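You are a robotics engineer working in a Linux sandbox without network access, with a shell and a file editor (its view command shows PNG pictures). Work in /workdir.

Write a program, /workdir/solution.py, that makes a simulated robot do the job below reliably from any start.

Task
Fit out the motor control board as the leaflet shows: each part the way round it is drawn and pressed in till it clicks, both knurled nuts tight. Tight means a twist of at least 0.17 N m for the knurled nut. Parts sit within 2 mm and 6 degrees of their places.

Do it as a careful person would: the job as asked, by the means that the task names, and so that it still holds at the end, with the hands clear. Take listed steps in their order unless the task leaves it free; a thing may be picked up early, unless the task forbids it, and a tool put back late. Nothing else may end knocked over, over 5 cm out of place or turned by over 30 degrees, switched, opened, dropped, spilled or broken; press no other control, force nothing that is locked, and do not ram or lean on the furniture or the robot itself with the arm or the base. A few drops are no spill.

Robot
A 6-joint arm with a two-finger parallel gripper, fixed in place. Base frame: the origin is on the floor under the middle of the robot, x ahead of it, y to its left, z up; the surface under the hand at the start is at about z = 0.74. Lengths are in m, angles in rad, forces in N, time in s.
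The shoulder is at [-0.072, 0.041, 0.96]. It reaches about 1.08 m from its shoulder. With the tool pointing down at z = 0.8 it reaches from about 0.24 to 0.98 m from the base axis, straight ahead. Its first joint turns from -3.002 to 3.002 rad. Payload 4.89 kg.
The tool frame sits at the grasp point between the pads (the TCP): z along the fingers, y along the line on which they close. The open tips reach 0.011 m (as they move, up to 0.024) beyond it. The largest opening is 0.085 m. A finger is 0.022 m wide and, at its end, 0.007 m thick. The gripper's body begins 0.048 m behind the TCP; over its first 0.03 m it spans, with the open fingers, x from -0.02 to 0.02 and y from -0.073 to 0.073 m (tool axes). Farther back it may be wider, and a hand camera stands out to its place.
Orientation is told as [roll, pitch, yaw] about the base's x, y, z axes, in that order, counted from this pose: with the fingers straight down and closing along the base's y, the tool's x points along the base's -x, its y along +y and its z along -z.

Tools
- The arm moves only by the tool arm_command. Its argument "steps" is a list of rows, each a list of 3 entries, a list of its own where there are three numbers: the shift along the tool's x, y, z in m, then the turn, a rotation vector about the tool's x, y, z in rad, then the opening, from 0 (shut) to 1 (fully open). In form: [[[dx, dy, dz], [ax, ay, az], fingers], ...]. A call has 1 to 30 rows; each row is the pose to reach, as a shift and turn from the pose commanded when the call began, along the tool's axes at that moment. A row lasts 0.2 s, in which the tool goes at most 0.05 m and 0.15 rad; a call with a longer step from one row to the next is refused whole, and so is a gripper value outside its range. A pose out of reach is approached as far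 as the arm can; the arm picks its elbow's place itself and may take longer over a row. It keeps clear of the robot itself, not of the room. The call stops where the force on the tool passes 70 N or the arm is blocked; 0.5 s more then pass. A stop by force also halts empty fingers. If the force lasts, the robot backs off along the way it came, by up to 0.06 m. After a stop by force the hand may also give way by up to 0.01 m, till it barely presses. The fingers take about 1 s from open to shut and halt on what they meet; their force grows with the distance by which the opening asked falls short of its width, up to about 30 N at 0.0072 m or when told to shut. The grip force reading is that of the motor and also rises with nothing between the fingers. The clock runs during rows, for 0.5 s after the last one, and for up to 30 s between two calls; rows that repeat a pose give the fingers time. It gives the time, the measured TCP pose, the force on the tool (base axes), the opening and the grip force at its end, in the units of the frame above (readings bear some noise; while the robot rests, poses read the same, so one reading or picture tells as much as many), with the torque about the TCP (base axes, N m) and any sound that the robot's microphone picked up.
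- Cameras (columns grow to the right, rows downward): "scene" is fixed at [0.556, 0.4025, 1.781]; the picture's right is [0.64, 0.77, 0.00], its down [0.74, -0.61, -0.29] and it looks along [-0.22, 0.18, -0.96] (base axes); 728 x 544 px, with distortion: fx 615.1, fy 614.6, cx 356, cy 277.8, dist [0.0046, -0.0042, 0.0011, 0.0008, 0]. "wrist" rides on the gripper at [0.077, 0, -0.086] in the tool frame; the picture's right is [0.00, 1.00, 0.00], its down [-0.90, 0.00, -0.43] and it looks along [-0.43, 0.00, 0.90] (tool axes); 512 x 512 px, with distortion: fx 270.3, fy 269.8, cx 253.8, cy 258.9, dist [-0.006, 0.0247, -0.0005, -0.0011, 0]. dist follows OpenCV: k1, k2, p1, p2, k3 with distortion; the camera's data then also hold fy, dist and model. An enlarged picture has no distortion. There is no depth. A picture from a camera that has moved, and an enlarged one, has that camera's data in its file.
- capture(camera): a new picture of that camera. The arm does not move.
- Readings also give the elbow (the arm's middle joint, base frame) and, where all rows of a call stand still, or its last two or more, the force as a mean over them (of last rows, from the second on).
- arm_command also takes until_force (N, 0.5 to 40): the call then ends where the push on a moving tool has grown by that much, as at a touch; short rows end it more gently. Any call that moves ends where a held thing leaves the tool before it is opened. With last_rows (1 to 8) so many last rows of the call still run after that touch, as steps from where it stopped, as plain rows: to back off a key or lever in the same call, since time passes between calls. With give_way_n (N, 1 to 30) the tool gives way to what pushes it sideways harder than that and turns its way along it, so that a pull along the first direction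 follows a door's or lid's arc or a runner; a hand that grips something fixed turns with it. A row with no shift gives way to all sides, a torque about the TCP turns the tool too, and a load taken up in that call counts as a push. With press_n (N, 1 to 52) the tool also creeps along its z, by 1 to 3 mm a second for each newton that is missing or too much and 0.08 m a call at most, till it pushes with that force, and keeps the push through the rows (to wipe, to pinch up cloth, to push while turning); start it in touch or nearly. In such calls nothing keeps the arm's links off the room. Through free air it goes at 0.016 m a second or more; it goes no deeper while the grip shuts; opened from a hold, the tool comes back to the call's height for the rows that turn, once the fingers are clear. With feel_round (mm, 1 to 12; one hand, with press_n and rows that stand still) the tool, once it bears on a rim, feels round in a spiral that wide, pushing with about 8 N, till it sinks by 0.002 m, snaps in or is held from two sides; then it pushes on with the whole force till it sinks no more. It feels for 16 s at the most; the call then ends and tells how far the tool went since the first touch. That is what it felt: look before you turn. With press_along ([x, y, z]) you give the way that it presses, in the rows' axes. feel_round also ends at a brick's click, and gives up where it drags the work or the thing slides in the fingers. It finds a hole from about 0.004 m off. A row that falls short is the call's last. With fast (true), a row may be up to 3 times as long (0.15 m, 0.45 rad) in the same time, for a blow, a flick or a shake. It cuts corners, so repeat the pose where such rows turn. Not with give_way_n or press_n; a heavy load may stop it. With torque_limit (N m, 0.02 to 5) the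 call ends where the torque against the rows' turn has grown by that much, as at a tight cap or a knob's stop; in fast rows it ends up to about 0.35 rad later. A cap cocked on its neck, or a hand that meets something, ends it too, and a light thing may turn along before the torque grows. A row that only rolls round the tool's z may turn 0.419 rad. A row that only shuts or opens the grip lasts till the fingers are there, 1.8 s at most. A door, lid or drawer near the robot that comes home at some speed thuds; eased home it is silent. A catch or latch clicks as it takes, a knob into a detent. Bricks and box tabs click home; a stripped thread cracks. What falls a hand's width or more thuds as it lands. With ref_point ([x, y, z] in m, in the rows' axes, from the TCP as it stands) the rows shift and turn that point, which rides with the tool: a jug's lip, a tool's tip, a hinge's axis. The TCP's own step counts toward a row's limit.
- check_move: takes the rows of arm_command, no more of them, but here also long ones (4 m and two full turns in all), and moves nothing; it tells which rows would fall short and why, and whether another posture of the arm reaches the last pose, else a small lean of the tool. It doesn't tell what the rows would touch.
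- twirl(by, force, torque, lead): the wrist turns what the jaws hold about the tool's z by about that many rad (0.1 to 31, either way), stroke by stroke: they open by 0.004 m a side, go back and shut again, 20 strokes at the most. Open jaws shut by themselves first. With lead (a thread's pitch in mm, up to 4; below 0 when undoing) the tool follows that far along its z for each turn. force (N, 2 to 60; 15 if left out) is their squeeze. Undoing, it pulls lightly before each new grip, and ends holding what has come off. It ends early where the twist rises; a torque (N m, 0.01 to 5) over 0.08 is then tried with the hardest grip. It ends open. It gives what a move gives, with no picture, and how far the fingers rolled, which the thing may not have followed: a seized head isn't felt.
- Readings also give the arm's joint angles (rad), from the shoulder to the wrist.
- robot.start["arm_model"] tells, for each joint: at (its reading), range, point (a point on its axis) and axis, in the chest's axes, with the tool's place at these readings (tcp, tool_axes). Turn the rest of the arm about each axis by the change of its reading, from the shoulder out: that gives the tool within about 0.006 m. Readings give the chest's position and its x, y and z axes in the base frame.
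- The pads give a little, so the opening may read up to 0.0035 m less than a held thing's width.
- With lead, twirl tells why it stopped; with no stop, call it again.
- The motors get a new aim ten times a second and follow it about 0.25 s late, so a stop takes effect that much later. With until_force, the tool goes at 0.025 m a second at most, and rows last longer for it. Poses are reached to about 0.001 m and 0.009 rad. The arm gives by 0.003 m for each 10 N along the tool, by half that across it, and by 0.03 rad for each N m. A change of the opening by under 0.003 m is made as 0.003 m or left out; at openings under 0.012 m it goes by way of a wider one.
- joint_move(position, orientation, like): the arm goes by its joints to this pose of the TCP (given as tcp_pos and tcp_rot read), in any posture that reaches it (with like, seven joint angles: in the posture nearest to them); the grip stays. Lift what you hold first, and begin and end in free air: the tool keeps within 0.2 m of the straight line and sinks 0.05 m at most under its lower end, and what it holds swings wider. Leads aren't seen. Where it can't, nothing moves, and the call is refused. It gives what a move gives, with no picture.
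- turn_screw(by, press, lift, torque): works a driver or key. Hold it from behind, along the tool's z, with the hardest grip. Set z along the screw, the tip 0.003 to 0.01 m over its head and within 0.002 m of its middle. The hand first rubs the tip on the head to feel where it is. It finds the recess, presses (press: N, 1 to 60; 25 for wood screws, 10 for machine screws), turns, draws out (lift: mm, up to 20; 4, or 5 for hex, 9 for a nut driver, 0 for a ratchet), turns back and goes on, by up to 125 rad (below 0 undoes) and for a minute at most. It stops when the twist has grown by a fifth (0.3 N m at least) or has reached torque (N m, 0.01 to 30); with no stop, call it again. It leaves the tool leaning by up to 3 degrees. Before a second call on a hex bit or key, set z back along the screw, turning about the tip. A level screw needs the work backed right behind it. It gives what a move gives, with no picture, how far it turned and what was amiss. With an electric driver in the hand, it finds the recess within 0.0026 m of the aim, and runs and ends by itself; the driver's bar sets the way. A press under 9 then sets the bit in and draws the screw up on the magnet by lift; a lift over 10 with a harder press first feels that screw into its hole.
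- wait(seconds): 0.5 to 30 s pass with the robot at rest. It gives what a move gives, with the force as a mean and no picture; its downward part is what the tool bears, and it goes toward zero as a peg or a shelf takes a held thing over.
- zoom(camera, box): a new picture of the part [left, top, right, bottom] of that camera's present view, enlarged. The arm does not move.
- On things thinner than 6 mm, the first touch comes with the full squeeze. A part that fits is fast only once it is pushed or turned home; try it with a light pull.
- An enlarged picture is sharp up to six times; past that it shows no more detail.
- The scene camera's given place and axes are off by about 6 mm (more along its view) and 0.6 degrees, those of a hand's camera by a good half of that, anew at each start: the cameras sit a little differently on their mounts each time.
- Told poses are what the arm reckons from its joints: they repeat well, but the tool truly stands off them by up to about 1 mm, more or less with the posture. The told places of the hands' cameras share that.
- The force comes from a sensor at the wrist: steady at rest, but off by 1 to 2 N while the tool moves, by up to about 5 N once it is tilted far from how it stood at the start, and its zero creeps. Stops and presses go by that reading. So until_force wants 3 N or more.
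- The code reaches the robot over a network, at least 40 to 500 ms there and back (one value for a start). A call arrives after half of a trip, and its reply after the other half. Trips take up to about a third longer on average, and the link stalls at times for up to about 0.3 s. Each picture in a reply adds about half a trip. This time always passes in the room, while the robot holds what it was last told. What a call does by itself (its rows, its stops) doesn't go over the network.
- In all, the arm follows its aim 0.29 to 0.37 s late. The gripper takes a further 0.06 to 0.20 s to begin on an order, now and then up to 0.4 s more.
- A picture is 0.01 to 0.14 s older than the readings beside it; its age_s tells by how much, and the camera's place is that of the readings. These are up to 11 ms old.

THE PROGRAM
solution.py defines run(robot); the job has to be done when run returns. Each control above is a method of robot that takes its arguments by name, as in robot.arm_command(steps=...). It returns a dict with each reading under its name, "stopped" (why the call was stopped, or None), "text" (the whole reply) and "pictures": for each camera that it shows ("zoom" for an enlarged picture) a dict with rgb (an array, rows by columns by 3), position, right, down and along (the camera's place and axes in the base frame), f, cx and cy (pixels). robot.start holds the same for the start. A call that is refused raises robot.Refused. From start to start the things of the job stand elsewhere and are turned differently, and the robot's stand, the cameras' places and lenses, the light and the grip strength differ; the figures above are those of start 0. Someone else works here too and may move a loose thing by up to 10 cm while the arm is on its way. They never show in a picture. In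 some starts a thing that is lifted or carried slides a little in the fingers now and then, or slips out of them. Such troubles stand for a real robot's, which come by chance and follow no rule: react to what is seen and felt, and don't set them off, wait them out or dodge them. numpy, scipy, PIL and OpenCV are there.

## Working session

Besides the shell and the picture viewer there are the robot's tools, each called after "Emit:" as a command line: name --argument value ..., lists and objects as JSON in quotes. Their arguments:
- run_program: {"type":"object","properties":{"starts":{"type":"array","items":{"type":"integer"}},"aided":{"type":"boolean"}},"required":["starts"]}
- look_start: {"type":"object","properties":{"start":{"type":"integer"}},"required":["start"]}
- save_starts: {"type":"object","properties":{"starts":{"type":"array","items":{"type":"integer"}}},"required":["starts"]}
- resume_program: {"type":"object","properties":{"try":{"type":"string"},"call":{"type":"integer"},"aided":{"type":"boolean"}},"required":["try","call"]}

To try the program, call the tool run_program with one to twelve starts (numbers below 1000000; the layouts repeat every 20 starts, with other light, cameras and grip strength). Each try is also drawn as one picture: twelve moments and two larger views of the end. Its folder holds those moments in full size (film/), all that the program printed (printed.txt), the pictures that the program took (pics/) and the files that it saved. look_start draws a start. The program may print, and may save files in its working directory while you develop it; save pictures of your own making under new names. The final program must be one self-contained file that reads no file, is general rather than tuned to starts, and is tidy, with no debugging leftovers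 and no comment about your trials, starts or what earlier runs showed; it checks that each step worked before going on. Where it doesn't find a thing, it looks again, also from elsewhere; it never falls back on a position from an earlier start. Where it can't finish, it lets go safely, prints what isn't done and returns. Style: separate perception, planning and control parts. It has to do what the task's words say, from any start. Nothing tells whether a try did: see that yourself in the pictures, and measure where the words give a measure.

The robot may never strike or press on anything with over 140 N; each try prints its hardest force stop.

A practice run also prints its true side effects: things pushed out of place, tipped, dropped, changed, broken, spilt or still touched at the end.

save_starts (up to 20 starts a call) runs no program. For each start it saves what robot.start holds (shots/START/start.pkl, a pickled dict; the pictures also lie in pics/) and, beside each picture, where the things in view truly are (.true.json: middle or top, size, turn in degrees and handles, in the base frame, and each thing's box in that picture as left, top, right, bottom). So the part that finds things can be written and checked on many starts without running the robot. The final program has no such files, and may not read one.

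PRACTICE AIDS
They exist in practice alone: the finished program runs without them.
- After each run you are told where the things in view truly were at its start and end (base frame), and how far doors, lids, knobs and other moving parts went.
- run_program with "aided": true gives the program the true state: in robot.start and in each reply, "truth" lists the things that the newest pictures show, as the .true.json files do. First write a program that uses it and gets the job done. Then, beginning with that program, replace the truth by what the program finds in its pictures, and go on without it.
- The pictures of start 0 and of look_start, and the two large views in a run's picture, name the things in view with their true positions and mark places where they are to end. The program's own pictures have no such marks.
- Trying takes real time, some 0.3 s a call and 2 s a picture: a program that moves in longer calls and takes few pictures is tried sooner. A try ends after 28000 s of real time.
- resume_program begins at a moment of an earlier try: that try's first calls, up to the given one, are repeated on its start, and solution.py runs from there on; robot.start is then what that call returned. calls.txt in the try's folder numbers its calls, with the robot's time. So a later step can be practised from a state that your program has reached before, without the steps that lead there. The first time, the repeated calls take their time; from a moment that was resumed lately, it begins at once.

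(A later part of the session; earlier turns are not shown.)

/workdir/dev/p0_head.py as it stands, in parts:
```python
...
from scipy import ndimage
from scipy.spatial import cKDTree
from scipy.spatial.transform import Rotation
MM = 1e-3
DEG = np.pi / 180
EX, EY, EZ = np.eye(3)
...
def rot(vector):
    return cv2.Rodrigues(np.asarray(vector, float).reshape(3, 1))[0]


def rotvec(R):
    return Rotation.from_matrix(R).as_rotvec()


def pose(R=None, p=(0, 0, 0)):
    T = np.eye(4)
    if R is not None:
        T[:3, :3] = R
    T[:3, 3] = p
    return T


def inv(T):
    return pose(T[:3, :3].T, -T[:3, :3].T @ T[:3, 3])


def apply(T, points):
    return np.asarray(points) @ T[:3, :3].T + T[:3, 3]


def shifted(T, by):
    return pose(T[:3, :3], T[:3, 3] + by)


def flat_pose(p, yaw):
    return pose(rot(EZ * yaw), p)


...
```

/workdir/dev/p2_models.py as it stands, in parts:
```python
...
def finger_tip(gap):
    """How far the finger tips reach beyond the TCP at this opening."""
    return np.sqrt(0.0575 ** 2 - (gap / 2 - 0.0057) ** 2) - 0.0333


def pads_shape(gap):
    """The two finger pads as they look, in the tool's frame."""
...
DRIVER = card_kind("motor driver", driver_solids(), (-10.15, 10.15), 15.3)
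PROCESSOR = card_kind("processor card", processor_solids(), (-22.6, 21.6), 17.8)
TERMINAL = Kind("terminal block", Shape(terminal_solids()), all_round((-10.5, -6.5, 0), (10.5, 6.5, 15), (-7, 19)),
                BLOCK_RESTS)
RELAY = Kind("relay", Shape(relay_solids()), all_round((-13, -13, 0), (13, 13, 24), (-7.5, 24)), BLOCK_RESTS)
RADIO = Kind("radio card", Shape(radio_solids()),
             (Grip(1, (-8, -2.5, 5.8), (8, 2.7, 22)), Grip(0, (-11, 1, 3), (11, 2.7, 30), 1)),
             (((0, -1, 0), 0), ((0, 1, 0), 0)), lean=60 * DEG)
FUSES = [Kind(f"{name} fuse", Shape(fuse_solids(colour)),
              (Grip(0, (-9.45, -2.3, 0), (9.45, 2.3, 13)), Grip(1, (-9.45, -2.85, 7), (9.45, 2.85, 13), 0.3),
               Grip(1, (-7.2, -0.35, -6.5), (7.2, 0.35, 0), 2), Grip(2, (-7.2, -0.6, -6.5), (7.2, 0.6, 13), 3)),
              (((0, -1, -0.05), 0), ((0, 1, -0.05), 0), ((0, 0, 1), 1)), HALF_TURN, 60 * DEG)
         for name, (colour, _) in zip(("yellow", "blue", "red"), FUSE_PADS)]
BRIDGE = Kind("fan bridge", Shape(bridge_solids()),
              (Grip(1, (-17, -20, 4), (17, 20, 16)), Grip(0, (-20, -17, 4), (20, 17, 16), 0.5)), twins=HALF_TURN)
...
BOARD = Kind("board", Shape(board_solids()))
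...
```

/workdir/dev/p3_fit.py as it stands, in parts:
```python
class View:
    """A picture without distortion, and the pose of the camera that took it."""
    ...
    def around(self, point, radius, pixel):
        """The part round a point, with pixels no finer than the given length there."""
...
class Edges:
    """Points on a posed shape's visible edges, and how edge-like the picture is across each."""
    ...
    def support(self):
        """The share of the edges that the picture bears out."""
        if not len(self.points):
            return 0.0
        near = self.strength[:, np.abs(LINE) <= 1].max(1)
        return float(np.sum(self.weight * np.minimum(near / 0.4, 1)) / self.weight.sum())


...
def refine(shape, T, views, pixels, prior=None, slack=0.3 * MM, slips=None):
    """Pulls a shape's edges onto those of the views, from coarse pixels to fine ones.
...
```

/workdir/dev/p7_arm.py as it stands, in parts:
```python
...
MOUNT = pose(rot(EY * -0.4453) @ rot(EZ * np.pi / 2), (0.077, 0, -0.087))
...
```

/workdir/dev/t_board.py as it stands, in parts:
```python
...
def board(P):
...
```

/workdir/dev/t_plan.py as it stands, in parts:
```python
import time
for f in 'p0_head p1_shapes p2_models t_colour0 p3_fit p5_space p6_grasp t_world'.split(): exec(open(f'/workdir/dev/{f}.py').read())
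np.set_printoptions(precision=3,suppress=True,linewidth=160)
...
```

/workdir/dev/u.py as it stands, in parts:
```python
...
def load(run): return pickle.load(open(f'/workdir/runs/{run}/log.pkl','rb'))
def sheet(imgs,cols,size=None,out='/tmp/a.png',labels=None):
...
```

Emit:
run_program --starts '[0,2,4,5,7,8,12,15,16,19]' --aided true

```text
start 0: the program ran to its end; ended at 221 s after 129 calls; force stops 0; side effects: none; picture: runs/009_start0/film.png
truly, at the start (base frame, m): control board chassis middle [0.315, 0.688, 0.771], turned 0.0 degrees; fan bridge middle [0.622, 0.818, 0.755], turned 108.0 degrees; motor driver middle [-0.012, 0.608, 0.756], turned 118.0 degrees; terminal block middle [0.006, 0.682, 0.754], turned -71.0 degrees; motor driver middle [0.02, 0.601, 0.756], turned -65.0 degrees; terminal block middle [0.12, 0.651, 0.754], turned -159.0 degrees; motor driver middle [0.404, 0.581, 0.751], turned 111.0 degrees; terminal block middle [0.106, 0.725, 0.754], turned -121.0 degrees; motor driver middle [0.195, 0.572, 0.751], turned 107.0 degrees; terminal block middle [0.236, 0.523, 0.746], turned 107.0 degrees; flat fuse middle [0.68, 0.542, 0.742], turned 66.0 degrees; flat fuse middle [0.445, 0.591, 0.75], turned 129.0 degrees; flat fuse middle [0.533, 0.568, 0.742], turned -35.0 degrees; relay middle [0.334, 0.573, 0.753], turned -4.0 degrees; processor card middle [0.024, 0.766, 0.761], turned 0.0 degrees; radio card middle [0.125, 0.765, 0.768], turned 0.0 degrees
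truly, at the end (base frame, m): control board chassis middle [0.315, 0.688, 0.771], turned 0.0 degrees; fan bridge middle [0.622, 0.818, 0.755], turned 108.0 degrees; motor driver middle [-0.012, 0.608, 0.756], turned 118.0 degrees; terminal block middle [0.006, 0.682, 0.754], turned -71.0 degrees; motor driver middle [0.02, 0.601, 0.756], turned -65.0 degrees; terminal block middle [0.12, 0.651, 0.754], turned -159.0 degrees; motor driver middle [0.404, 0.581, 0.751], turned 111.0 degrees; terminal block middle [0.106, 0.725, 0.754], turned -121.0 degrees; motor driver middle [0.195, 0.572, 0.751], turned 107.0 degrees; terminal block middle [0.236, 0.523, 0.746], turned 107.0 degrees; flat fuse middle [0.445, 0.591, 0.75], turned 129.0 degrees; flat fuse middle [0.533, 0.568, 0.742], turned -35.0 degrees; relay middle [0.334, 0.573, 0.753], turned -4.0 degrees; processor card middle [0.024, 0.766, 0.761], turned 0.0 degrees; radio card middle [0.125, 0.765, 0.768], turned 0.0 degrees; knurled nut middle [0.539, 0.68, 0.755], turned -152.0 degrees
15 []
clock 220.1

start 2: the program ran to its end; ended at 235 s after 131 calls; force stops 0; side effects: none; picture: runs/009_start2/film.png
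truly, at the start (base frame, m): control board chassis middle [0.638, 0.335, 0.771], turned -90.0 degrees; fan bridge middle [0.777, 0.026, 0.757], turned -15.0 degrees; motor driver middle [0.572, 0.715, 0.75], turned 174.0 degrees; terminal block middle [0.523, 0.484, 0.749], turned 56.0 degrees; motor driver middle [0.507, 0.689, 0.748], turned -133.0 degrees; terminal block middle [0.616, 0.581, 0.754], turned -173.0 degrees; motor driver middle [0.547, 0.576, 0.756], turned 162.0 degrees; terminal block middle [0.699, 0.562, 0.754], turned -15.0 degrees; motor driver middle [0.517, 0.395, 0.751], turned -6.0 degrees; terminal block middle [0.47, 0.555, 0.746], turned -137.0 degrees; flat fuse middle [0.728, 0.197, 0.75], turned 109.0 degrees; flat fuse middle [0.654, 0.205, 0.75], turned 142.0 degrees; flat fuse middle [0.736, 0.125, 0.75], turned -118.0 degrees; relay middle [0.489, 0.215, 0.753], turned -6.0 degrees; processor card middle [0.686, 0.657, 0.756], turned -15.0 degrees; radio card middle [0.715, 0.525, 0.768], turned -90.0 degrees
truly, at the end (base frame, m): control board chassis middle [0.638, 0.335, 0.771], turned -90.0 degrees; fan bridge middle [0.777, 0.026, 0.757], turned -15.0 degrees; motor driver middle [0.572, 0.715, 0.75], turned 174.0 degrees; terminal block middle [0.523, 0.484, 0.749], turned 56.0 degrees; motor driver middle [0.507, 0.689, 0.748], turned -133.0 degrees; terminal block middle [0.616, 0.581, 0.754], turned -173.0 degrees; motor driver middle [0.547, 0.576, 0.756], turned 162.0 degrees; terminal block middle [0.699, 0.562, 0.754], turned -15.0 degrees; motor driver middle [0.517, 0.395, 0.751], turned -6.0 degrees; terminal block middle [0.47, 0.555, 0.746], turned -137.0 degrees; flat fuse middle [0.728, 0.197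, 0.75], turned 109.0 degrees; flat fuse middle [0.654, 0.205, 0.75], turned 142.0 degrees; flat fuse middle [0.736, 0.125, 0.75], turned -118.0 degrees; relay middle [0.489, 0.215, 0.753], turned -6.0 degrees; processor card middle [0.686, 0.657, 0.756], turned -15.0 degrees; radio card middle [0.715, 0.525, 0.768], turned -90.0 degrees
15 []
clock 234.9

start 4: the program ran to its end; ended at 191 s after 127 calls; force stops 0; side effects: none; picture: runs/009_start4/film.png
truly, at the start (base frame, m): control board chassis middle [0.749, 0.274, 0.771], turned 4.0 degrees; fan bridge middle [0.834, -0.085, 0.755], turned -150.0 degrees; motor driver middle [0.647, 0.635, 0.751], turned -30.0 degrees; terminal block middle [0.619, 0.394, 0.746], turned -124.0 degrees; motor driver middle [0.635, 0.561, 0.751], turned -66.0 degrees; terminal block middle [0.783, 0.583, 0.754], turned 145.0 degrees; motor driver middle [0.704, 0.376, 0.748], turned 83.0 degrees; terminal block middle [0.832, 0.544, 0.754], turned -32.0 degrees; motor driver middle [0.706, 0.519, 0.756], turned 109.0 degrees; terminal block middle [0.83, 0.431, 0.754], turned 7.0 degrees; flat fuse middle [0.653, 0.075, 0.742], turned 68.0 degrees; flat fuse middle [0.683, 0.121, 0.746], turned -91.0 degrees; flat fuse middle [0.718, -0.056, 0.75], turned 75.0 degrees; relay middle [0.861, 0.107, 0.761], turned 54.0 degrees; processor card middle [0.866, 0.576, 0.761], turned -90.0 degrees; radio card middle [0.865, 0.475, 0.768], turned -90.0 degrees
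truly, at the end (base frame, m): control board chassis middle [0.749, 0.274, 0.771], turned 4.0 degrees; fan bridge middle [0.834, -0.085, 0.755], turned -150.0 degrees; motor driver middle [0.647, 0.635, 0.751], turned -30.0 degrees; terminal block middle [0.619, 0.394, 0.746], turned -124.0 degrees; motor driver middle [0.635, 0.561, 0.751], turned -66.0 degrees; terminal block middle [0.783, 0.583, 0.754], turned 145.0 degrees; motor driver middle [0.704, 0.376, 0.748], turned 83.0 degrees; terminal block middle [0.832, 0.544, 0.754], turned -32.0 degrees; motor driver middle [0.706, 0.519, 0.756], turned 109.0 degrees; terminal block middle [0.83, 0.431, 0.754], turned 7.0 degrees; flat fuse middle [0.653, 0.075, 0.742], turned 68.0 degrees; flat fuse middle [0.683, 0.121, 0.746], turned -91.0 degrees; flat fuse middle [0.718, -0.056, 0.75], turned 75.0 degrees; relay middle [0.861, 0.107, 0.761], turned 54.0 degrees; radio card middle [0.865, 0.475, 0.768], turned -90.0 degrees; knurled nut middle [0.758, 0.003, 0.755], turned 19.0 degrees
15 []
clock 190.5

start 5: the program ran to its end; ended at 185 s after 127 calls; force stops 0; side effects: none; picture: runs/009_start5/film.png
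truly, at the start (base frame, m): control board chassis middle [0.674, 0.299, 0.771], turned -45.0 degrees; fan bridge middle [0.901, 0.18, 0.763], turned -45.0 degrees; motor driver middle [0.357, 0.543, 0.75], turned -148.0 degrees; terminal block middle [0.474, 0.57, 0.754], turned -131.0 degrees; motor driver middle [0.405, 0.456, 0.756], turned -34.0 degrees; terminal block middle [0.51, 0.521, 0.754], turned -49.0 degrees; motor driver middle [0.604, 0.439, 0.756], turned 127.0 degrees; terminal block middle [0.511, 0.413, 0.754], turned 159.0 degrees; motor driver middle [0.475, 0.335, 0.751], turned 72.0 degrees; terminal block middle [0.598, 0.226, 0.746], turned 29.0 degrees; flat fuse middle [0.973, 0.197, 0.742], turned -80.0 degrees; flat fuse middle [0.735, 0.199, 0.75], turned -119.0 degrees; flat fuse middle [1.014, 0.212, 0.742], turned -38.0 degrees; relay middle [0.795, 0.185, 0.765], turned 45.0 degrees; processor card middle [0.56, 0.522, 0.756], turned 124.0 degrees; radio card middle [0.594, 0.488, 0.768], turned -45.0 degrees
truly, at the end (base frame, m): control board chassis middle [0.674, 0.299, 0.771], turned -45.0 degrees; fan bridge middle [0.901, 0.18, 0.763], turned -45.0 degrees; motor driver middle [0.357, 0.543, 0.75], turned -148.0 degrees; terminal block middle [0.474, 0.57, 0.754], turned -131.0 degrees; motor driver middle [0.405, 0.456, 0.756], turned -34.0 degrees; terminal block middle [0.51, 0.521, 0.754], turned -49.0 degrees; motor driver middle [0.604, 0.439, 0.756], turned 127.0 degrees; terminal block middle [0.511, 0.413, 0.754], turned 159.0 degrees; motor driver middle [0.475, 0.335, 0.751], turned 72.0 degrees; terminal block middle [0.598, 0.226, 0.746], turned 29.0 degrees; flat fuse middle [0.973, 0.197, 0.742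], turned -80.0 degrees; flat fuse middle [0.735, 0.199, 0.75], turned -119.0 degrees; flat fuse middle [1.014, 0.212, 0.742], turned -38.0 degrees; relay middle [0.795, 0.185, 0.765], turned 45.0 degrees; processor card middle [0.56, 0.522, 0.756], turned 124.0 degrees; radio card middle [0.594, 0.488, 0.768], turned -45.0 degrees
15 []
clock 184.7

start 7: the program ran to its end; ended at 197 s after 129 calls; force stops 0; side effects: none; picture: runs/009_start7/film.png
truly, at the start (base frame, m): control board chassis middle [0.798, -0.018, 0.771], turned -89.0 degrees; fan bridge middle [0.813, -0.464, 0.752], turned 31.0 degrees; motor driver middle [0.626, 0.303, 0.751], turned -132.0 degrees; terminal block middle [0.802, 0.314, 0.762], turned -90.0 degrees; motor driver middle [0.71, 0.359, 0.751], turned 56.0 degrees; terminal block middle [0.751, 0.238, 0.754], turned 89.0 degrees; motor driver middle [0.769, 0.333, 0.756], turned 124.0 degrees; terminal block middle [0.782, 0.258, 0.754], turned 80.0 degrees; motor driver middle [0.619, 0.096, 0.751], turned -146.0 degrees; terminal block middle [0.621, 0.162, 0.746], turned 42.0 degrees; flat fuse middle [0.933, -0.377, 0.742], turned 91.0 degrees; flat fuse middle [0.702, -0.191, 0.75], turned -32.0 degrees; flat fuse middle [0.688, -0.321, 0.75], turned 31.0 degrees; relay middle [0.639, -0.196, 0.753], turned 48.0 degrees; processor card middle [0.85, 0.312, 0.756], turned 96.0 degrees; radio card middle [0.865, 0.175, 0.768], turned -90.0 degrees
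truly, at the end (base frame, m): control board chassis middle [0.798, -0.018, 0.771], turned -89.0 degrees; fan bridge middle [0.813, -0.464, 0.752], turned 31.0 degrees; motor driver middle [0.626, 0.303, 0.751], turned -132.0 degrees; terminal block middle [0.802, 0.314, 0.762], turned -90.0 degrees; motor driver middle [0.71, 0.359, 0.751], turned 56.0 degrees; terminal block middle [0.751, 0.238, 0.754], turned 89.0 degrees; motor driver middle [0.769, 0.333, 0.756], turned 124.0 degrees; terminal block middle [0.782, 0.258, 0.754], turned 80.0 degrees; motor driver middle [0.619, 0.096, 0.751], turned -146.0 degrees; terminal block middle [0.621, 0.162, 0.746], turned 42.0 degrees; flat fuse middle [0.933, -0.377, 0.742], turned 91.0 degrees; flat fuse middle [0.702, -0.191, 0.75], turned -32.0 degrees; flat fuse middle [0.688, -0.321, 0.75], turned 31.0 degrees; relay middle [0.639, -0.196, 0.753], turned 48.0 degrees; processor card middle [0.85, 0.312, 0.756], turned 96.0 degrees; radio card middle [0.865, 0.175, 0.768], turned -90.0 degrees
15 []
clock 196.6

start 8: the program ran to its end; ended at 194 s after 127 calls; force stops 0; side effects: none; picture: runs/009_start8/film.png
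truly, at the start (base frame, m): control board chassis middle [0.651, 0.297, 0.771], turned 53.0 degrees; fan bridge middle [0.901, 0.18, 0.763], turned -45.0 degrees; motor driver middle [0.413, 0.427, 0.756], turned -141.0 degrees; terminal block middle [0.465, 0.392, 0.754], turned -134.0 degrees; motor driver middle [0.331, 0.436, 0.748], turned -32.0 degrees; terminal block middle [0.487, 0.469, 0.754], turned -147.0 degrees; motor driver middle [0.465, 0.289, 0.751], turned -38.0 degrees; terminal block middle [0.561, 0.466, 0.754], turned 78.0 degrees; motor driver middle [0.621, 0.443, 0.756], turned 51.0 degrees; terminal block middle [0.422, 0.319, 0.746], turned 86.0 degrees; flat fuse middle [0.907, -0.057, 0.742], turned -129.0 degrees; flat fuse middle [0.682, 0.095, 0.742], turned 139.0 degrees; flat fuse middle [0.981, 0.261, 0.742], turned 59.0 degrees; relay middle [0.714, 0.19, 0.753], turned -37.0 degrees; processor card middle [0.472, 0.579, 0.756], turned 34.0 degrees; radio card middle [0.591, 0.488, 0.768], turned -44.0 degrees
truly, at the end (base frame, m): control board chassis middle [0.651, 0.297, 0.771], turned 53.0 degrees; fan bridge middle [0.901, 0.18, 0.763], turned -45.0 degrees; motor driver middle [0.413, 0.427, 0.756], turned -141.0 degrees; terminal block middle [0.465, 0.392, 0.754], turned -134.0 degrees; motor driver middle [0.331, 0.436, 0.748], turned -32.0 degrees; terminal block middle [0.487, 0.469, 0.754], turned -147.0 degrees; motor driver middle [0.465, 0.289, 0.751], turned -38.0 degrees; terminal block middle [0.561, 0.466, 0.754], turned 78.0 degrees; motor driver middle [0.621, 0.443, 0.756], turned 51.0 degrees; terminal block middle [0.422, 0.319, 0.746], turned 86.0 degrees; flat fuse middle [0.907, -0.057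, 0.742], turned -129.0 degrees; flat fuse middle [0.682, 0.095, 0.742], turned 139.0 degrees; flat fuse middle [0.981, 0.261, 0.742], turned 59.0 degrees; relay middle [0.714, 0.19, 0.753], turned -37.0 degrees; processor card middle [0.472, 0.579, 0.756], turned 34.0 degrees; radio card middle [0.591, 0.488, 0.768], turned -44.0 degrees
15 []
clock 193.8

start 12: the program ran to its end; ended at 221 s after 132 calls; force stops 0; side effects: none; picture: runs/009_start12/film.png
truly, at the start (base frame, m): control board chassis middle [0.675, 0.37, 0.771], turned -43.0 degrees; fan bridge middle [0.943, 0.139, 0.756], turned -47.0 degrees; motor driver middle [0.401, 0.459, 0.751], turned -17.0 degrees; terminal block middle [0.451, 0.612, 0.762], turned -45.0 degrees; motor driver middle [0.33, 0.572, 0.75], turned -142.0 degrees; terminal block middle [0.496, 0.529, 0.754], turned 71.0 degrees; motor driver middle [0.455, 0.416, 0.748], turned 134.0 degrees; terminal block middle [0.564, 0.578, 0.754], turned 15.0 degrees; motor driver middle [0.472, 0.395, 0.751], turned -156.0 degrees; terminal block middle [0.58, 0.306, 0.746], turned 155.0 degrees; flat fuse middle [0.807, 0.385, 0.742], turned 74.0 degrees; flat fuse middle [0.546, 0.342, 0.742], turned -91.0 degrees; flat fuse middle [0.957, 0.194, 0.75], turned -110.0 degrees; relay middle [0.674, 0.203, 0.753], turned 79.0 degrees; processor card middle [0.467, 0.659, 0.756], turned -69.0 degrees; radio card middle [0.594, 0.559, 0.768], turned -45.0 degrees
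truly, at the end (base frame, m): control board chassis middle [0.675, 0.37, 0.771], turned -43.0 degrees; fan bridge middle [0.943, 0.139, 0.756], turned -47.0 degrees; motor driver middle [0.401, 0.459, 0.751], turned -17.0 degrees; terminal block middle [0.451, 0.612, 0.762], turned -45.0 degrees; motor driver middle [0.33, 0.572, 0.75], turned -142.0 degrees; motor driver middle [0.455, 0.416, 0.748], turned 134.0 degrees; terminal block middle [0.564, 0.578, 0.754], turned 15.0 degrees; terminal block middle [0.58, 0.306, 0.746], turned 155.0 degrees; flat fuse middle [0.807, 0.385, 0.742], turned 74.0 degrees; flat fuse middle [0.957, 0.194, 0.75], turned -110.0 degrees; relay middle [0.674, 0.203, 0.753], turned 79.0 degrees; processor card middle [0.467, 0.659, 0.756], turned -69.0 degrees; radio card middle [0.594, 0.559, 0.768], turned -45.0 degrees; knurled nut middle [0.796, 0.212, 0.755], turned 71.0 degrees; knurled nut middle [0.833, 0.02, 0.747], turned -82.0 degrees; module board middle [0.508, 0.55, 0.748], turned -45.0 degrees
15 []
clock 220.4

start 15: the program ran to its end; ended at 254 s after 129 calls; force stops 0; side effects: none; picture: runs/009_start15/film.png
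truly, at the start (base frame, m): control board chassis middle [0.679, 0.319, 0.771], turned 48.0 degrees; fan bridge middle [0.846, -0.025, 0.753], turned -178.0 degrees; motor driver middle [0.361, 0.456, 0.751], turned -78.0 degrees; terminal block middle [0.479, 0.277, 0.746], turned 99.0 degrees; motor driver middle [0.402, 0.485, 0.751], turned -21.0 degrees; terminal block middle [0.583, 0.537, 0.754], turned 127.0 degrees; motor driver middle [0.477, 0.447, 0.756], turned -165.0 degrees; terminal block middle [0.525, 0.518, 0.754], turned 152.0 degrees; motor driver middle [0.434, 0.428, 0.751], turned 149.0 degrees; terminal block middle [0.641, 0.464, 0.754], turned 23.0 degrees; flat fuse middle [1.056, 0.332, 0.742], turned -51.0 degrees; flat fuse middle [0.825, 0.214, 0.75], turned 88.0 degrees; flat fuse middle [0.764, 0.058, 0.746], turned 178.0 degrees; relay middle [0.693, 0.136, 0.755], turned -158.0 degrees; processor card middle [0.47, 0.536, 0.756], turned -142.0 degrees; radio card middle [0.629, 0.523, 0.768], turned -45.0 degrees
truly, at the end (base frame, m): control board chassis middle [0.679, 0.319, 0.771], turned 48.0 degrees; fan bridge middle [0.846, -0.025, 0.753], turned -178.0 degrees; motor driver middle [0.361, 0.456, 0.751], turned -78.0 degrees; terminal block middle [0.479, 0.277, 0.746], turned 99.0 degrees; motor driver middle [0.402, 0.485, 0.751], turned -21.0 degrees; terminal block middle [0.583, 0.537, 0.754], turned 127.0 degrees; motor driver middle [0.477, 0.447, 0.756], turned -165.0 degrees; terminal block middle [0.525, 0.518, 0.754], turned 152.0 degrees; motor driver middle [0.434, 0.428, 0.751], turned 149.0 degrees; terminal block middle [0.641, 0.464, 0.754], turned 23.0 degrees; flat fuse middle [1.056, 0.332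, 0.742], turned -51.0 degrees; flat fuse middle [0.825, 0.214, 0.75], turned 88.0 degrees; flat fuse middle [0.764, 0.058, 0.746], turned 178.0 degrees; relay middle [0.693, 0.136, 0.755], turned -158.0 degrees; processor card middle [0.47, 0.536, 0.756], turned -142.0 degrees; radio card middle [0.629, 0.523, 0.768], turned -45.0 degrees
15 []
clock 252.9

start 16: the program ran to its end; ended at 224 s after 128 calls; force stops 0; side effects: none; picture: runs/009_start16/film.png
truly, at the start (base frame, m): control board chassis middle [0.315, 0.738, 0.771], turned 0.0 degrees; fan bridge middle [0.56, 0.814, 0.763], turned 0.0 degrees; motor driver middle [-0.073, 0.704, 0.748], turned -151.0 degrees; terminal block middle [0.171, 0.78, 0.754], turned 177.0 degrees; motor driver middle [0.035, 0.608, 0.748], turned 162.0 degrees; terminal block middle [0.054, 0.774, 0.754], turned -121.0 degrees; motor driver middle [0.104, 0.577, 0.751], turned -81.0 degrees; terminal block middle [0.121, 0.696, 0.754], turned 176.0 degrees; motor driver middle [0.099, 0.62, 0.75], turned 10.0 degrees; terminal block middle [0.357, 0.626, 0.746], turned -95.0 degrees; flat fuse middle [0.558, 0.605, 0.742], turned 33.0 degrees; flat fuse middle [0.426, 0.699, 0.75], turned -92.0 degrees; flat fuse middle [0.614, 0.864, 0.746], turned -171.0 degrees; relay middle [0.46, 0.627, 0.758], turned -97.0 degrees; processor card middle [0.025, 0.816, 0.761], turned 0.0 degrees; radio card middle [0.125, 0.815, 0.768], turned 0.0 degrees
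truly, at the end (base frame, m): control board chassis middle [0.315, 0.738, 0.771], turned 0.0 degrees; fan bridge middle [0.56, 0.814, 0.763], turned 0.0 degrees; motor driver middle [-0.073, 0.704, 0.748], turned -151.0 degrees; terminal block middle [0.171, 0.78, 0.754], turned 177.0 degrees; motor driver middle [0.035, 0.608, 0.748], turned 162.0 degrees; terminal block middle [0.054, 0.774, 0.754], turned -121.0 degrees; motor driver middle [0.104, 0.577, 0.751], turned -81.0 degrees; terminal block middle [0.121, 0.696, 0.754], turned 176.0 degrees; motor driver middle [0.099, 0.62, 0.75], turned 10.0 degrees; terminal block middle [0.357, 0.626, 0.746], turned -95.0 degrees; flat fuse middle [0.558, 0.605, 0.742], turned 33.0 degrees; flat fuse middle [0.426, 0.699, 0.75], turned -92.0 degrees; flat fuse middle [0.614, 0.864, 0.746], turned -171.0 degrees; relay middle [0.46, 0.627, 0.758], turned -97.0 degrees; processor card middle [0.025, 0.816, 0.761], turned 0.0 degrees; radio card middle [0.125, 0.815, 0.768], turned 0.0 degrees
15 []
clock 223.7

start 19: the program ran to its end; ended at 224 s after 127 calls; force stops 0; side effects: none; picture: runs/009_start19/film.png
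truly, at the start (base frame, m): control board chassis middle [0.315, 0.588, 0.771], turned 0.0 degrees; fan bridge middle [0.593, 0.471, 0.752], turned -2.0 degrees; motor driver middle [-0.011, 0.459, 0.748], turned -31.0 degrees; terminal block middle [0.126, 0.463, 0.75], turned -139.0 degrees; motor driver middle [0.012, 0.514, 0.756], turned -21.0 degrees; terminal block middle [0.092, 0.573, 0.754], turned -96.0 degrees; motor driver middle [0.247, 0.482, 0.751], turned 113.0 degrees; terminal block middle [0.081, 0.617, 0.754], turned 129.0 degrees; motor driver middle [0.156, 0.658, 0.756], turned -82.0 degrees; terminal block middle [0.069, 0.502, 0.754], turned -18.0 degrees; flat fuse middle [0.42, 0.702, 0.742], turned 171.0 degrees; flat fuse middle [0.342, 0.491, 0.742], turned -65.0 degrees; flat fuse middle [0.688, 0.65, 0.746], turned 111.0 degrees; relay middle [0.457, 0.538, 0.761], turned 101.0 degrees; processor card middle [0.025, 0.665, 0.761], turned 0.0 degrees; radio card middle [0.125, 0.664, 0.768], turned 0.0 degrees
truly, at the end (base frame, m): control board chassis middle [0.315, 0.588, 0.771], turned 0.0 degrees; fan bridge middle [0.593, 0.471, 0.752], turned -2.0 degrees; motor driver middle [-0.011, 0.459, 0.748], turned -31.0 degrees; terminal block middle [0.126, 0.463, 0.75], turned -139.0 degrees; motor driver middle [0.012, 0.514, 0.756], turned -21.0 degrees; terminal block middle [0.092, 0.573, 0.754], turned -96.0 degrees; motor driver middle [0.247, 0.482, 0.751], turned 113.0 degrees; terminal block middle [0.081, 0.617, 0.754], turned 129.0 degrees; motor driver middle [0.156, 0.658, 0.756], turned -82.0 degrees; terminal block middle [0.069, 0.502, 0.754], turned -18.0 degrees; flat fuse middle [0.42, 0.702, 0.742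], turned 171.0 degrees; flat fuse middle [0.342, 0.491, 0.742], turned -65.0 degrees; flat fuse middle [0.688, 0.65, 0.746], turned 111.0 degrees; relay middle [0.457, 0.538, 0.761], turned 101.0 degrees; processor card middle [0.025, 0.665, 0.761], turned 0.0 degrees; radio card middle [0.125, 0.664, 0.768], turned 0.0 degrees
15 []
clock 223.7
```

```bash
cd /workdir/dev
cat > d.py <<'EOF'
import glob,json,time,sys
from u import *
def ex(names,g):
    for f in names.split(): exec(compile(open(f'/workdir/dev/{f}.py').read(),f,'exec'),g)
def load9(run):
    log,tr=pickle.load(open(f'/workdir/runs/{run}/log.pkl','rb'))
    fs=sorted(glob.glob(f'/workdir/runs/{run}/pics/*_zoom.png')); assert len(fs)==len(log)
    for l,f in zip(log,fs): l['file']=f
    return log,tr
def rgb(l): return np.array(Image.open(l['file']).convert('RGB'))
np.set_printoptions(precision=2,suppress=True,linewidth=170)
EOF
python3 - <<'EOF'
from d import *
ex('p0_head',globals())
L,tr=load9('009_start12')
E=np.array([np.r_[(l['told']-l['planned'])[:3,3],rotvec(l['told'][:3,:3]@l['planned'][:3,:3].T)] for l in L])*1e3
print(E[:20]); print(E.std(0),np.abs(E).max(0))
sheet([rgb(l) for l in L[:16]]+[rgb(l) for l in L[16:24]],6,330)
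EOF
```

```text
[[ -0.3    1.08  -0.22  -0.43   0.61   1.53]
 [  0.18   0.93   0.94   2.33  -3.99  -3.65]
 [  0.17  -0.72   0.16   1.28   2.88   6.77]
 [  1.28  -0.56  -1.07   4.43  -0.71   1.9 ]
 [ -0.    -0.09   0.08   0.2    0.11   0.04]
 [  0.    -0.     0.    -0.02  -0.05  -0.01]
 [  0.     0.     0.     0.     0.     0.  ]
 [  0.     0.    -0.     0.03  -0.     0.01]
 [  0.68   2.31  -0.67 -10.03  -0.49  -1.57]
 [  0.25   0.24   0.25   2.46   1.26  -0.52]
 [ -0.14  -0.24   0.15  -2.13   0.43  -6.27]
 [ -0.    -0.02   0.24   3.03  -3.02   7.12]
 [ -1.06  -1.44  -0.38   3.39  -2.28  -0.81]
 [  0.7    0.6   -1.06  -4.29   2.09  -0.28]
 [ -0.32  -1.12  -0.32  -0.72  -1.18   2.39]
 [ -1.44   0.74   0.23  -1.27   1.2   -7.64]
 [  0.45  -0.41   0.17   3.48  -1.13   4.53]
 [  0.4   -0.41  -0.46  -2.79   2.88  -0.13]
 [ -0.48   0.6   -0.07  -1.78  -0.74  -0.63]
 [  0.26  -0.19  -0.33   3.87  -1.07  -2.18]]
[0.53 0.67 0.43 2.85 2.59 2.93] [ 1.44  2.31  1.07 10.03  5.94  7.64]
```

View /tmp/a.png

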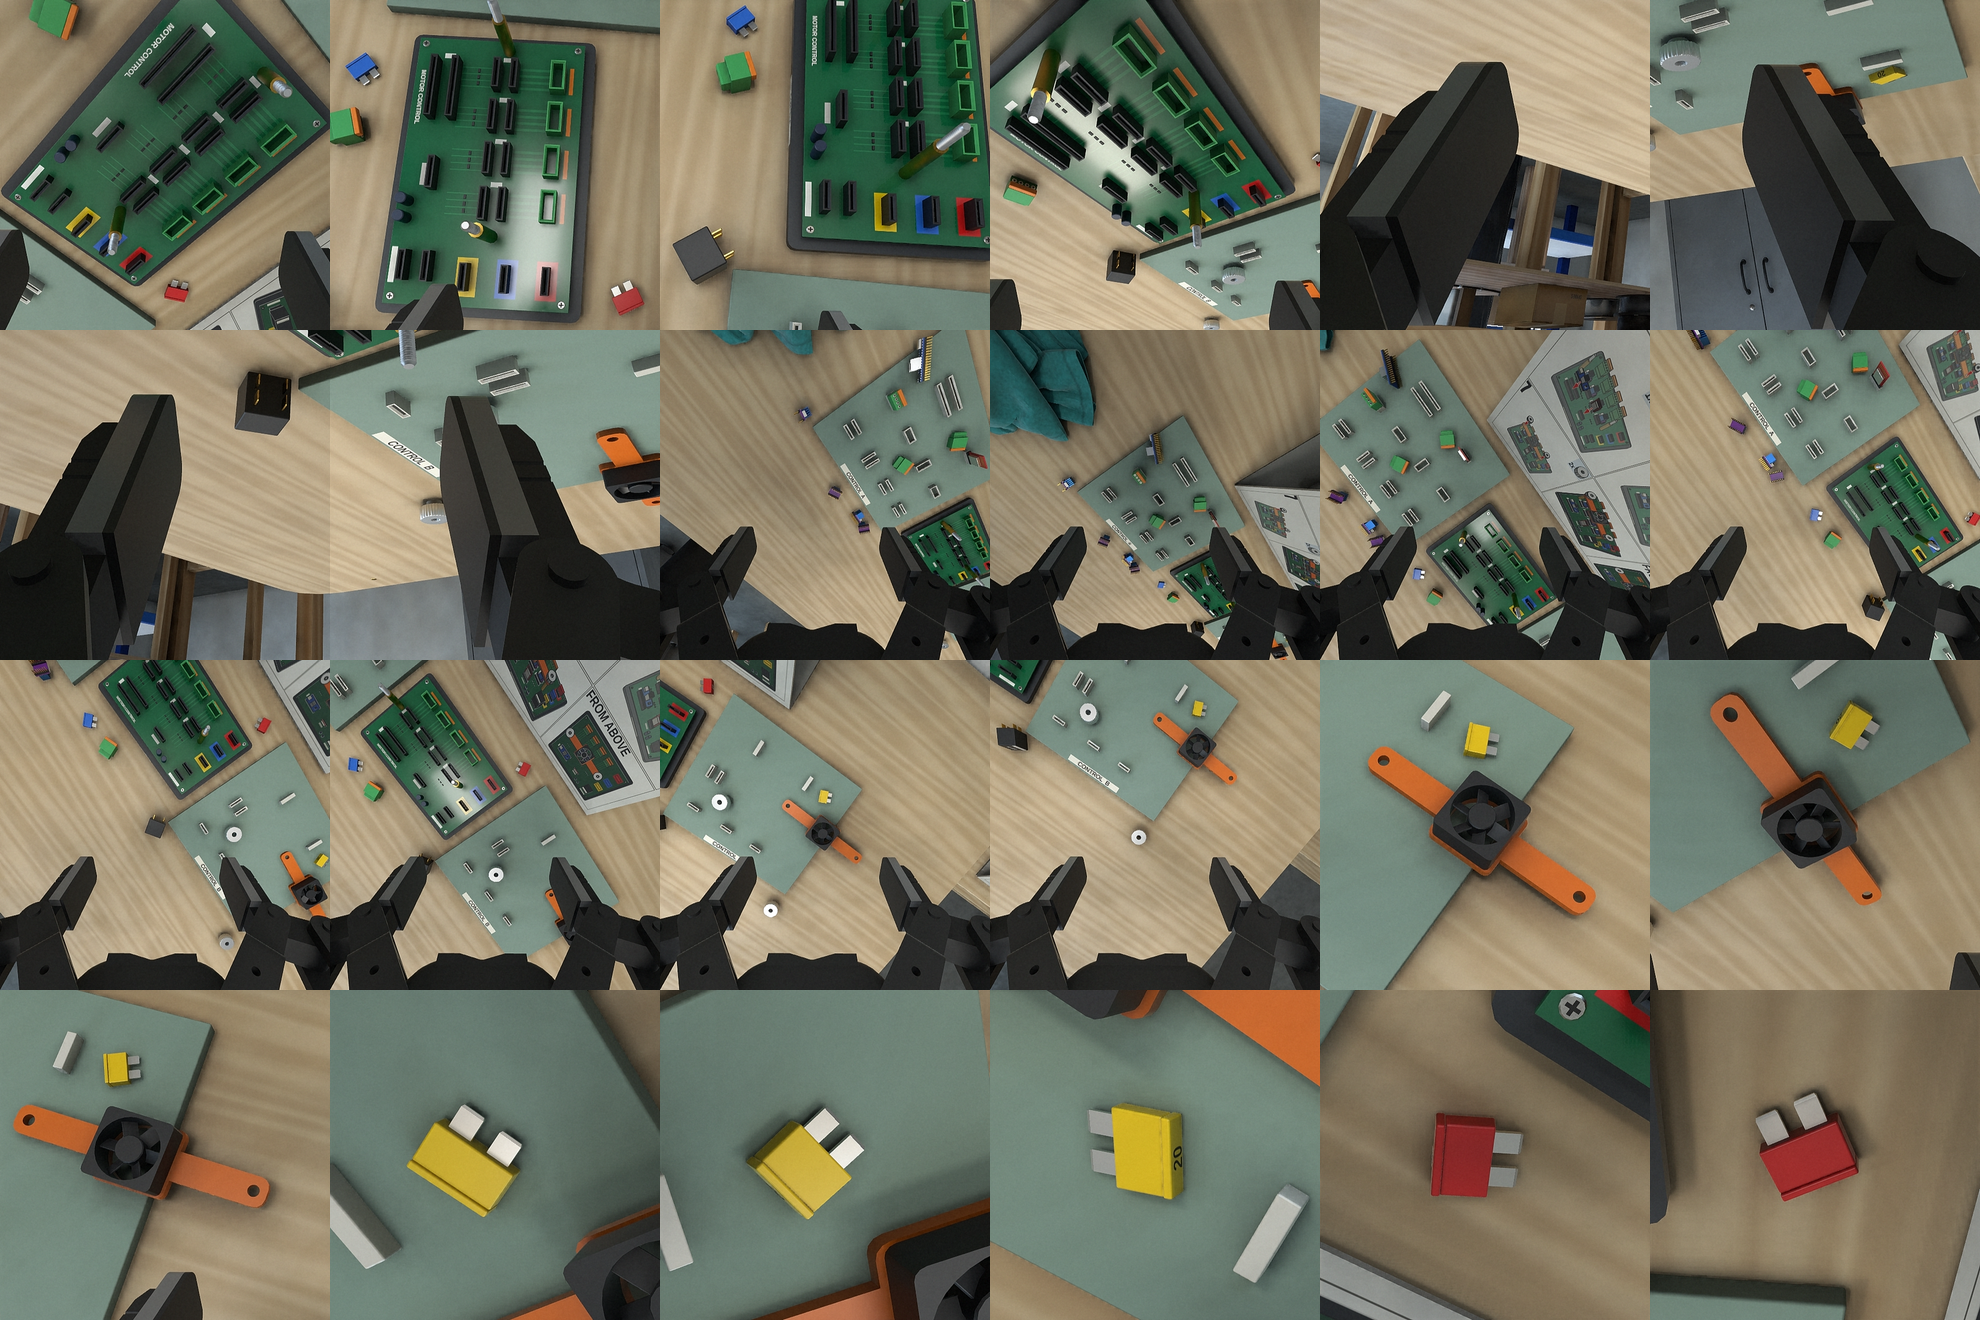

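```bash
cd /workdir/dev
cat > p4_cal.py <<'EOF'


def stiffness(shift, turn):
    """Information of a pose that is known to these standard deviations along and about x, y and z."""
    return np.diag(1 / np.r_[np.broadcast_to(shift, 3), np.broadcast_to(turn, 3)] ** 2)


def calibrate(mount, board, board_views, pad_views, gap):
    """The hand camera's true mount and the board's true pose.

    The views carry the told camera poses. The board, seen from several sides, shows how the camera is
    turned; the finger pads show where it sits.
    """
    seen = []
    for views in board_views:
        fit = refine(BOARD.shape, board, views[:1], np.array([3, 2, 1.5, 1, 0.6]) * MM, slack=1e-6)
        fit = refine(BOARD.shape, fit.T, views, np.array([0.5, 0.3, 0.2]) * MM, slack=1e-6)
        seen.append((views[0].camera @ inv(mount), inv(views[0].camera) @ fit.T))
    pads, middle = pads_shape(gap), finger_tip(gap) * EZ - 18 * MM * EZ

    def unpack(x):
        return mount @ pose(rot(x[3:6]), x[:3]), pose(rot(x[9:]) @ board[:3, :3], board[:3, 3] + x[6:9])

    def misfit(x):
        camera, placed = unpack(x)
        terms = [x[:3] / (5 * MM), x[3:6] / 0.008, placed[2, :2] / 0.001]
        for tool, relative in seen:
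            error = inv(placed) @ tool @ camera @ relative
            terms += [error[:3, 3] / (0.5 * MM), rotvec(error[:3, :3]) / 0.002]
        if anchor is not None:
            terms.append((apply(camera, anchor) - middle) / (0.1 * MM))
        return np.concatenate(terms)

    x, anchor = np.zeros(12), None
    for _ in range(3):
        x = least_squares(misfit, x, x_scale=1e-3, loss="soft_l1", f_scale=2).x
        camera, placed = unpack(x)
        views = [View(v.rgb, camera, v.f, *v.centre) for v in pad_views]
        fit = refine(pads, np.eye(4), views, np.array([1, 0.6, 0.4, 0.25, 0.15, 0.12]) * MM,
                     (np.eye(4), stiffness(10 * MM, 0.001)), slack=1e-6)
        anchor = apply(inv(camera) @ fit.T, middle)
    calibrate.res=misfit(x); calibrate.fit=fit
    return camera, placed
EOF
sed -i 's/^from scipy.spatial import cKDTree/from scipy.optimize import least_squares/' p0_head.py
cat > t_cal.py <<'EOF'
from d import *
ex('p0_head p1_shapes p2_models t_colour0 p3_fit p4_cal p5_space p7_arm t_dev',globals())
def view(l,mount=MOUNT,gain=1): p=l['pic']; return View(rgb(l).astype(np.float32)*np.float32(gain),l['told']@mount,p['f'],p['cx'],p['cy'])
RUNS=sorted(r.split('/')[-1] for r in glob.glob('/workdir/runs/009_*')+glob.glob('/workdir/runs/010_*'))
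if __name__=='__main__':
  out={}
  for run in RUNS:
    L,tr=load9(run); b=[t for t in tr if 'chassis' in t['name']][0]; B0=flat_pose([*b['centre'][:2],.74],b['yaw']*DEG)
    bv=[[view(l)] for l in L if l['tag']=='board']; P=[l for l in L if l['tag']=='pad']
    for pv in (P[2:],P[:2]):
        t=time.time(); cam,B=calibrate(MOUNT,B0,bv,[view(l) for l in pv],pv[0]['gap'])
        print(run,'X',(cam-MOUNT)[:3,3]*1e3,rotvec(cam[:3,:3]@MOUNT[:3,:3].T)*1e3,'B',(B-B0)[:3,3]*1e3,'rms %.2f'%calibrate.res[8:].std(),calibrate.fit.T[:3,3]*1e3,'%.1fs'%(time.time()-t))
    out[run]=(cam,B)
  pickle.dump(out,open('cal.pkl','wb'))
EOF
python3 t_cal.py
```

```text
009_start0 X [ 0.55 -1.17 -0.65] [-3.45 -3.29  3.62] B [-0.77 -0.21  1.12] rms 0.72 [-0.01  0.01 -0.01] 0.9s
009_start0 X [ 0.45 -1.19 -0.56] [-3.46 -3.18  3.57] B [-0.72 -0.22  1.04] rms 0.72 [-0.01 -0.01 -0.01] 0.8s
009_start12 X [0.21 3.6  1.99] [ 4.04 -6.44 -5.58] B [-0.26  0.5   0.94] rms 0.54 [-0.   -0.01 -0.03] 0.8s
009_start12 X [-0.04  3.57  2.27] [ 4.06 -6.12 -5.6 ] B [-0.24  0.41  0.65] rms 0.61 [ 0.   -0.01 -0.03] 0.9s
009_start15 X [ 1.68  3.35 -1.49] [4.55 5.78 0.52] B [-0.33 -1.62  1.66] rms 0.28 [-0.    0.   -0.01] 0.8s
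009_start15 X [ 1.47  3.34 -1.28] [4.56 6.05 0.53] B [-0.3  -1.69  1.43] rms 0.33 [ 0.    0.   -0.01] 0.9s
009_start16 X [-0.01  0.11  3.45] [2.23 1.75 0.68] B [-0.19  0.52  1.22] rms 0.79 [-0.01  0.   -0.01] 0.8s
009_start16 X [-0.27  0.09  3.72] [2.32 2.1  0.32] B [-0.18  0.46  0.92] rms 0.80 [-0.   -0.01 -0.01] 0.8s
009_start19 X [-1.35  1.61  4.08] [-3.23 -2.97  1.98] B [ 0.73 -1.03  1.83] rms 0.77 [-0.01  0.   -0.  ] 0.9s
009_start19 X [-1.73  1.56  4.5 ] [-3.28 -2.44  1.86] B [ 0.95 -1.07  1.42] rms 0.79 [ 0.   -0.   -0.02] 0.9s
009_start2 X [-3.28 -0.11  5.94] [-2.49  0.76 -1.44] B [-0.45 -0.47  0.88] rms 0.37 [ 0.02 -0.   -0.01] 0.8s
009_start2 X [-3.43 -0.08  6.1 ] [-2.48  0.95 -1.34] B [-0.35 -0.47  0.73] rms 0.40 [ 0.02  0.   -0.01] 0.8s
009_start4 X [-0.75  1.56  3.47] [-3.58 -0.97 -2.54] B [ 0.96 -0.92  1.78] rms 0.99 [0.   0.02 0.  ] 0.8s
009_start4 X [-0.98  1.56  3.68] [-3.6  -0.55 -2.49] B [ 1.   -0.97  1.54] rms 0.99 [ 0.    0.01 -0.  ] 0.7s
009_start5 X [-3.13  0.91  5.96] [-6.42  0.34  1.95] B [-0.94 -1.33  0.88] rms 0.47 [-0.01  0.   -0.02] 0.8s
009_start5 X [-3.34  0.94  6.18] [-6.42  0.58  2.2 ] B [-0.88 -1.38  0.64] rms 0.49 [-0.   -0.01 -0.02] 0.8s
009_start7 X [-1.95  0.81 -2.69] [-8.85 -1.86  0.72] B [-0.2  -0.9   1.14] rms 0.61 [-0. -0.  0.] 0.8s
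009_start7 X [-2.21  0.83 -2.44] [-8.84 -1.53  0.9 ] B [-0.13 -0.98  0.88] rms 0.63 [ 0.01 -0.   -0.  ] 0.7s
009_start8 X [0.78 1.85 3.19] [-1.    2.38  1.44] B [-0.41 -0.67  0.74] rms 0.32 [-0.    0.01 -0.01] 0.8s
009_start8 X [0.51 1.83 3.47] [-1.05  2.77  1.51] B [-0.29 -0.65  0.47] rms 0.37 [ 0.01  0.01 -0.02] 0.8s
```

```bash
cd /workdir/dev
cat > t_boot.py <<'EOF'
__name__='x'; exec(open('/workdir/dev/t_cal.py').read())
ex('p6_grasp',globals())
CAL=pickle.load(open('cal.pkl','rb'))
KN={'motor driver':DRIVER,'processor card':PROCESSOR,'terminal block':TERMINAL,'relay':RELAY,'radio card':RADIO,'flat fuse':FUSES[0],'fan bridge':BRIDGE}
def edge_score(S,T,V,sl,px): return np.mean([Edges(S,shifted(T,s),v.around(apply(T,S.middle),S.radius+9*px,px)).support() for v,s in zip(V,sl)])
def groups(L):
    d={}
    for l in L:
        if isinstance(l['tag'],dict): d.setdefault(tuple(l['tag']['centre']),[]).append(l)
    return list(d.values())
if len(sys.argv)>1 and sys.argv[1] in '01':
  out={}
  for run in RUNS[int(sys.argv[1])::2]:
    L,tr=load9(run)
    for g in groups(L):
        t=g[0]['tag']; K=KN[t['name']]; S=K.shape; V=[view(l,CAL[run][0]) for l in g]; k=3 if K is BRIDGE else 1
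        c=np.array(t['centre'])+[0,0,.001]; res=[]
        cands=[rot(EZ*(t['yaw']*DEG+y))@rot(EX*s*t['tilt']*DEG)@rot(EZ*z) for y in(0,np.pi) for s in((1,-1) if t['tilt']%180 else(1,)) for z in((0,np.pi/2,-np.pi/2) if K in(RELAY,TERMINAL,DRIVER,BRIDGE) and t['tilt']%180 else (0,))]
        if K in(RELAY,TERMINAL,DRIVER,BRIDGE): cands+=[rot(EZ*np.pi/2)@R for R in cands]
        for R in cands:
            f=refine(S,pose(R,c-R@S.middle),V,np.array([.8,.5,.4])*MM*k,slack=.5*MM); res.append((edge_score(S,f.T,V,f.slips,.3*MM*k),f))
        res.sort(key=lambda r:-r[0]); r2=[]
        for s,f in res[:4]:
            f=refine(S,f.T,V,np.array([.3,.2,.15])*MM*k,slack=.5*MM); r2.append((edge_score(S,f.T,V,f.slips,.15*MM*k),f))
        s,f=max(r2,key=lambda r:r[0]); e=(apply(f.T,S.middle)-t['centre'])*1e3
        print(run,t['name'],t['tilt'],'%.2f'%s,e,'%.0f'%(np.arccos(f.T[2,2])/DEG),'%.2f'%(np.abs(f.slips).max()*1e3),flush=True)
        out[run,tuple(t['centre'])]=(t,f.T,f.slips,s,e)
  pickle.dump(out,open(f'boot{sys.argv[1]}.pkl','wb'))
EOF
export OMP_NUM_THREADS=1 OPENBLAS_NUM_THREADS=1; time (python3 t_boot.py 0 > /tmp/b0 & python3 t_boot.py 1 > /tmp/b1; wait); head -32 /tmp/b0
python3 - <<'EOF'
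import pickle,numpy as np
np.set_printoptions(precision=2,suppress=True)
o={**pickle.load(open('/workdir/dev/boot0.pkl','rb')),**pickle.load(open('/workdir/dev/boot1.pkl','rb'))}
for n in set(v[0]['name'] for v in o.values()):
    E=np.array([v[4] for v in o.values() if v[0]['name']==n]); s=[v[3] for v in o.values() if v[0]['name']==n]
    print(n,np.median(E,0),E.std(0),np.sort(s)[[0,1,2,len(s)//2]])
EOF
```

```text
009_start0 flat fuse 87 0.94 [-0.74 -0.14  0.46] 87 0.47
009_start0 flat fuse 87 0.93 [-0.68 -0.41  0.47] 87 0.44
009_start0 flat fuse 87 0.93 [-0.63 -0.14  0.04] 88 0.48
009_start0 motor driver 180 0.94 [-1.05 -0.19  0.96] 180 0.26
009_start0 relay 90 0.90 [-0.83 -0.17 -0.57] 90 0.75
009_start0 terminal block 90 0.96 [-0.41  0.22  0.67] 90 0.38
009_start0 motor driver 180 0.92 [-0.17 -0.38  0.82] 180 0.34
009_start0 terminal block 90 0.93 [-0.9   0.1   0.91] 90 0.24
009_start0 radio card 0 0.79 [-0.68 -0.92  0.64] 0 0.38
009_start0 terminal block 90 0.93 [-1.03 -0.27  0.88] 90 0.42
009_start0 motor driver 98 0.90 [-1.46 -0.17  0.71] 98 0.49
009_start0 motor driver 98 0.92 [-0.71 -0.02  1.18] 99 0.67
009_start0 terminal block 90 0.94 [-1.24 -0.03  0.88] 90 0.36
009_start0 processor card 0 0.83 [-0.34 -0.17  2.07] 0 1.54
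009_start0 fan bridge 5 0.90 [-0.91  0.05  1.16] 6 0.43
009_start15 fan bridge 13 0.89 [-0.23 -1.39  1.78] 14 0.30
009_start15 flat fuse 68 0.96 [-0.02 -1.77  0.38] 68 0.64
009_start15 relay 97 0.90 [ 0.7  -0.91 -0.15] 97 0.61
009_start15 flat fuse 87 0.93 [-0.06 -1.2   0.97] 86 0.54
009_start15 flat fuse 87 0.91 [ 0.27 -1.46  0.87] 87 0.11
009_start15 terminal block 90 0.95 [ 0.02 -1.6   1.44] 90 0.14
009_start15 motor driver 98 0.90 [-0.09 -0.7   1.39] 98 0.55
009_start15 motor driver 180 0.94 [-0.01 -0.99  1.43] 180 0.29
009_start15 motor driver 180 0.93 [-0.06 -1.08  1.16] 180 0.14
009_start15 motor driver 180 0.94 [ 0.8  -0.82  1.21] 180 0.25
009_start15 terminal block 90 0.91 [ 0.02 -1.09  1.25] 90 0.27
009_start15 radio card 0 0.86 [ 0.2  -1.63  1.24] 0 0.46
009_start15 terminal block 90 0.92 [ 0.64 -0.97  1.33] 90 0.40
009_start15 processor card 104 0.92 [ 0.22 -1.41  3.95] 104 1.65
009_start15 terminal block 90 0.94 [-0.55 -1.21  1.11] 90 0.40
009_start19 fan bridge 12 0.94 [ 0.67 -1.    1.85] 13 0.24
009_start19 flat fuse 112 0.95 [ 0.43 -1.05  0.74] 112 0.45
processor card [-0.32 -0.53  2.85] [0.54 0.64 0.61] [0.8  0.83 0.83 0.88]
motor driver [-0.19 -0.43  0.79] [0.6  0.63 0.38] [0.85 0.89 0.89 0.94]
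fan bridge [-0.29 -0.64  1.11] [0.55 0.68 0.57] [0.89 0.9  0.9  0.92]
relay [-0.33 -0.58 -0.48] [0.61 0.84 0.98] [0.23 0.85 0.86 0.87]
radio card [-0.68 -0.71  0.61] [0.69 0.6  0.33] [0.79 0.79 0.81 0.85]
terminal block [-0.14 -0.47  0.66] [0.58 0.69 0.43] [0.87 0.89 0.89 0.92]
flat fuse [-0.09 -0.46  0.36] [0.51 0.79 0.64] [0.75 0.86 0.87 0.94]
real	0m57.802s
user	1m53.130s
sys	0m0.441s
```

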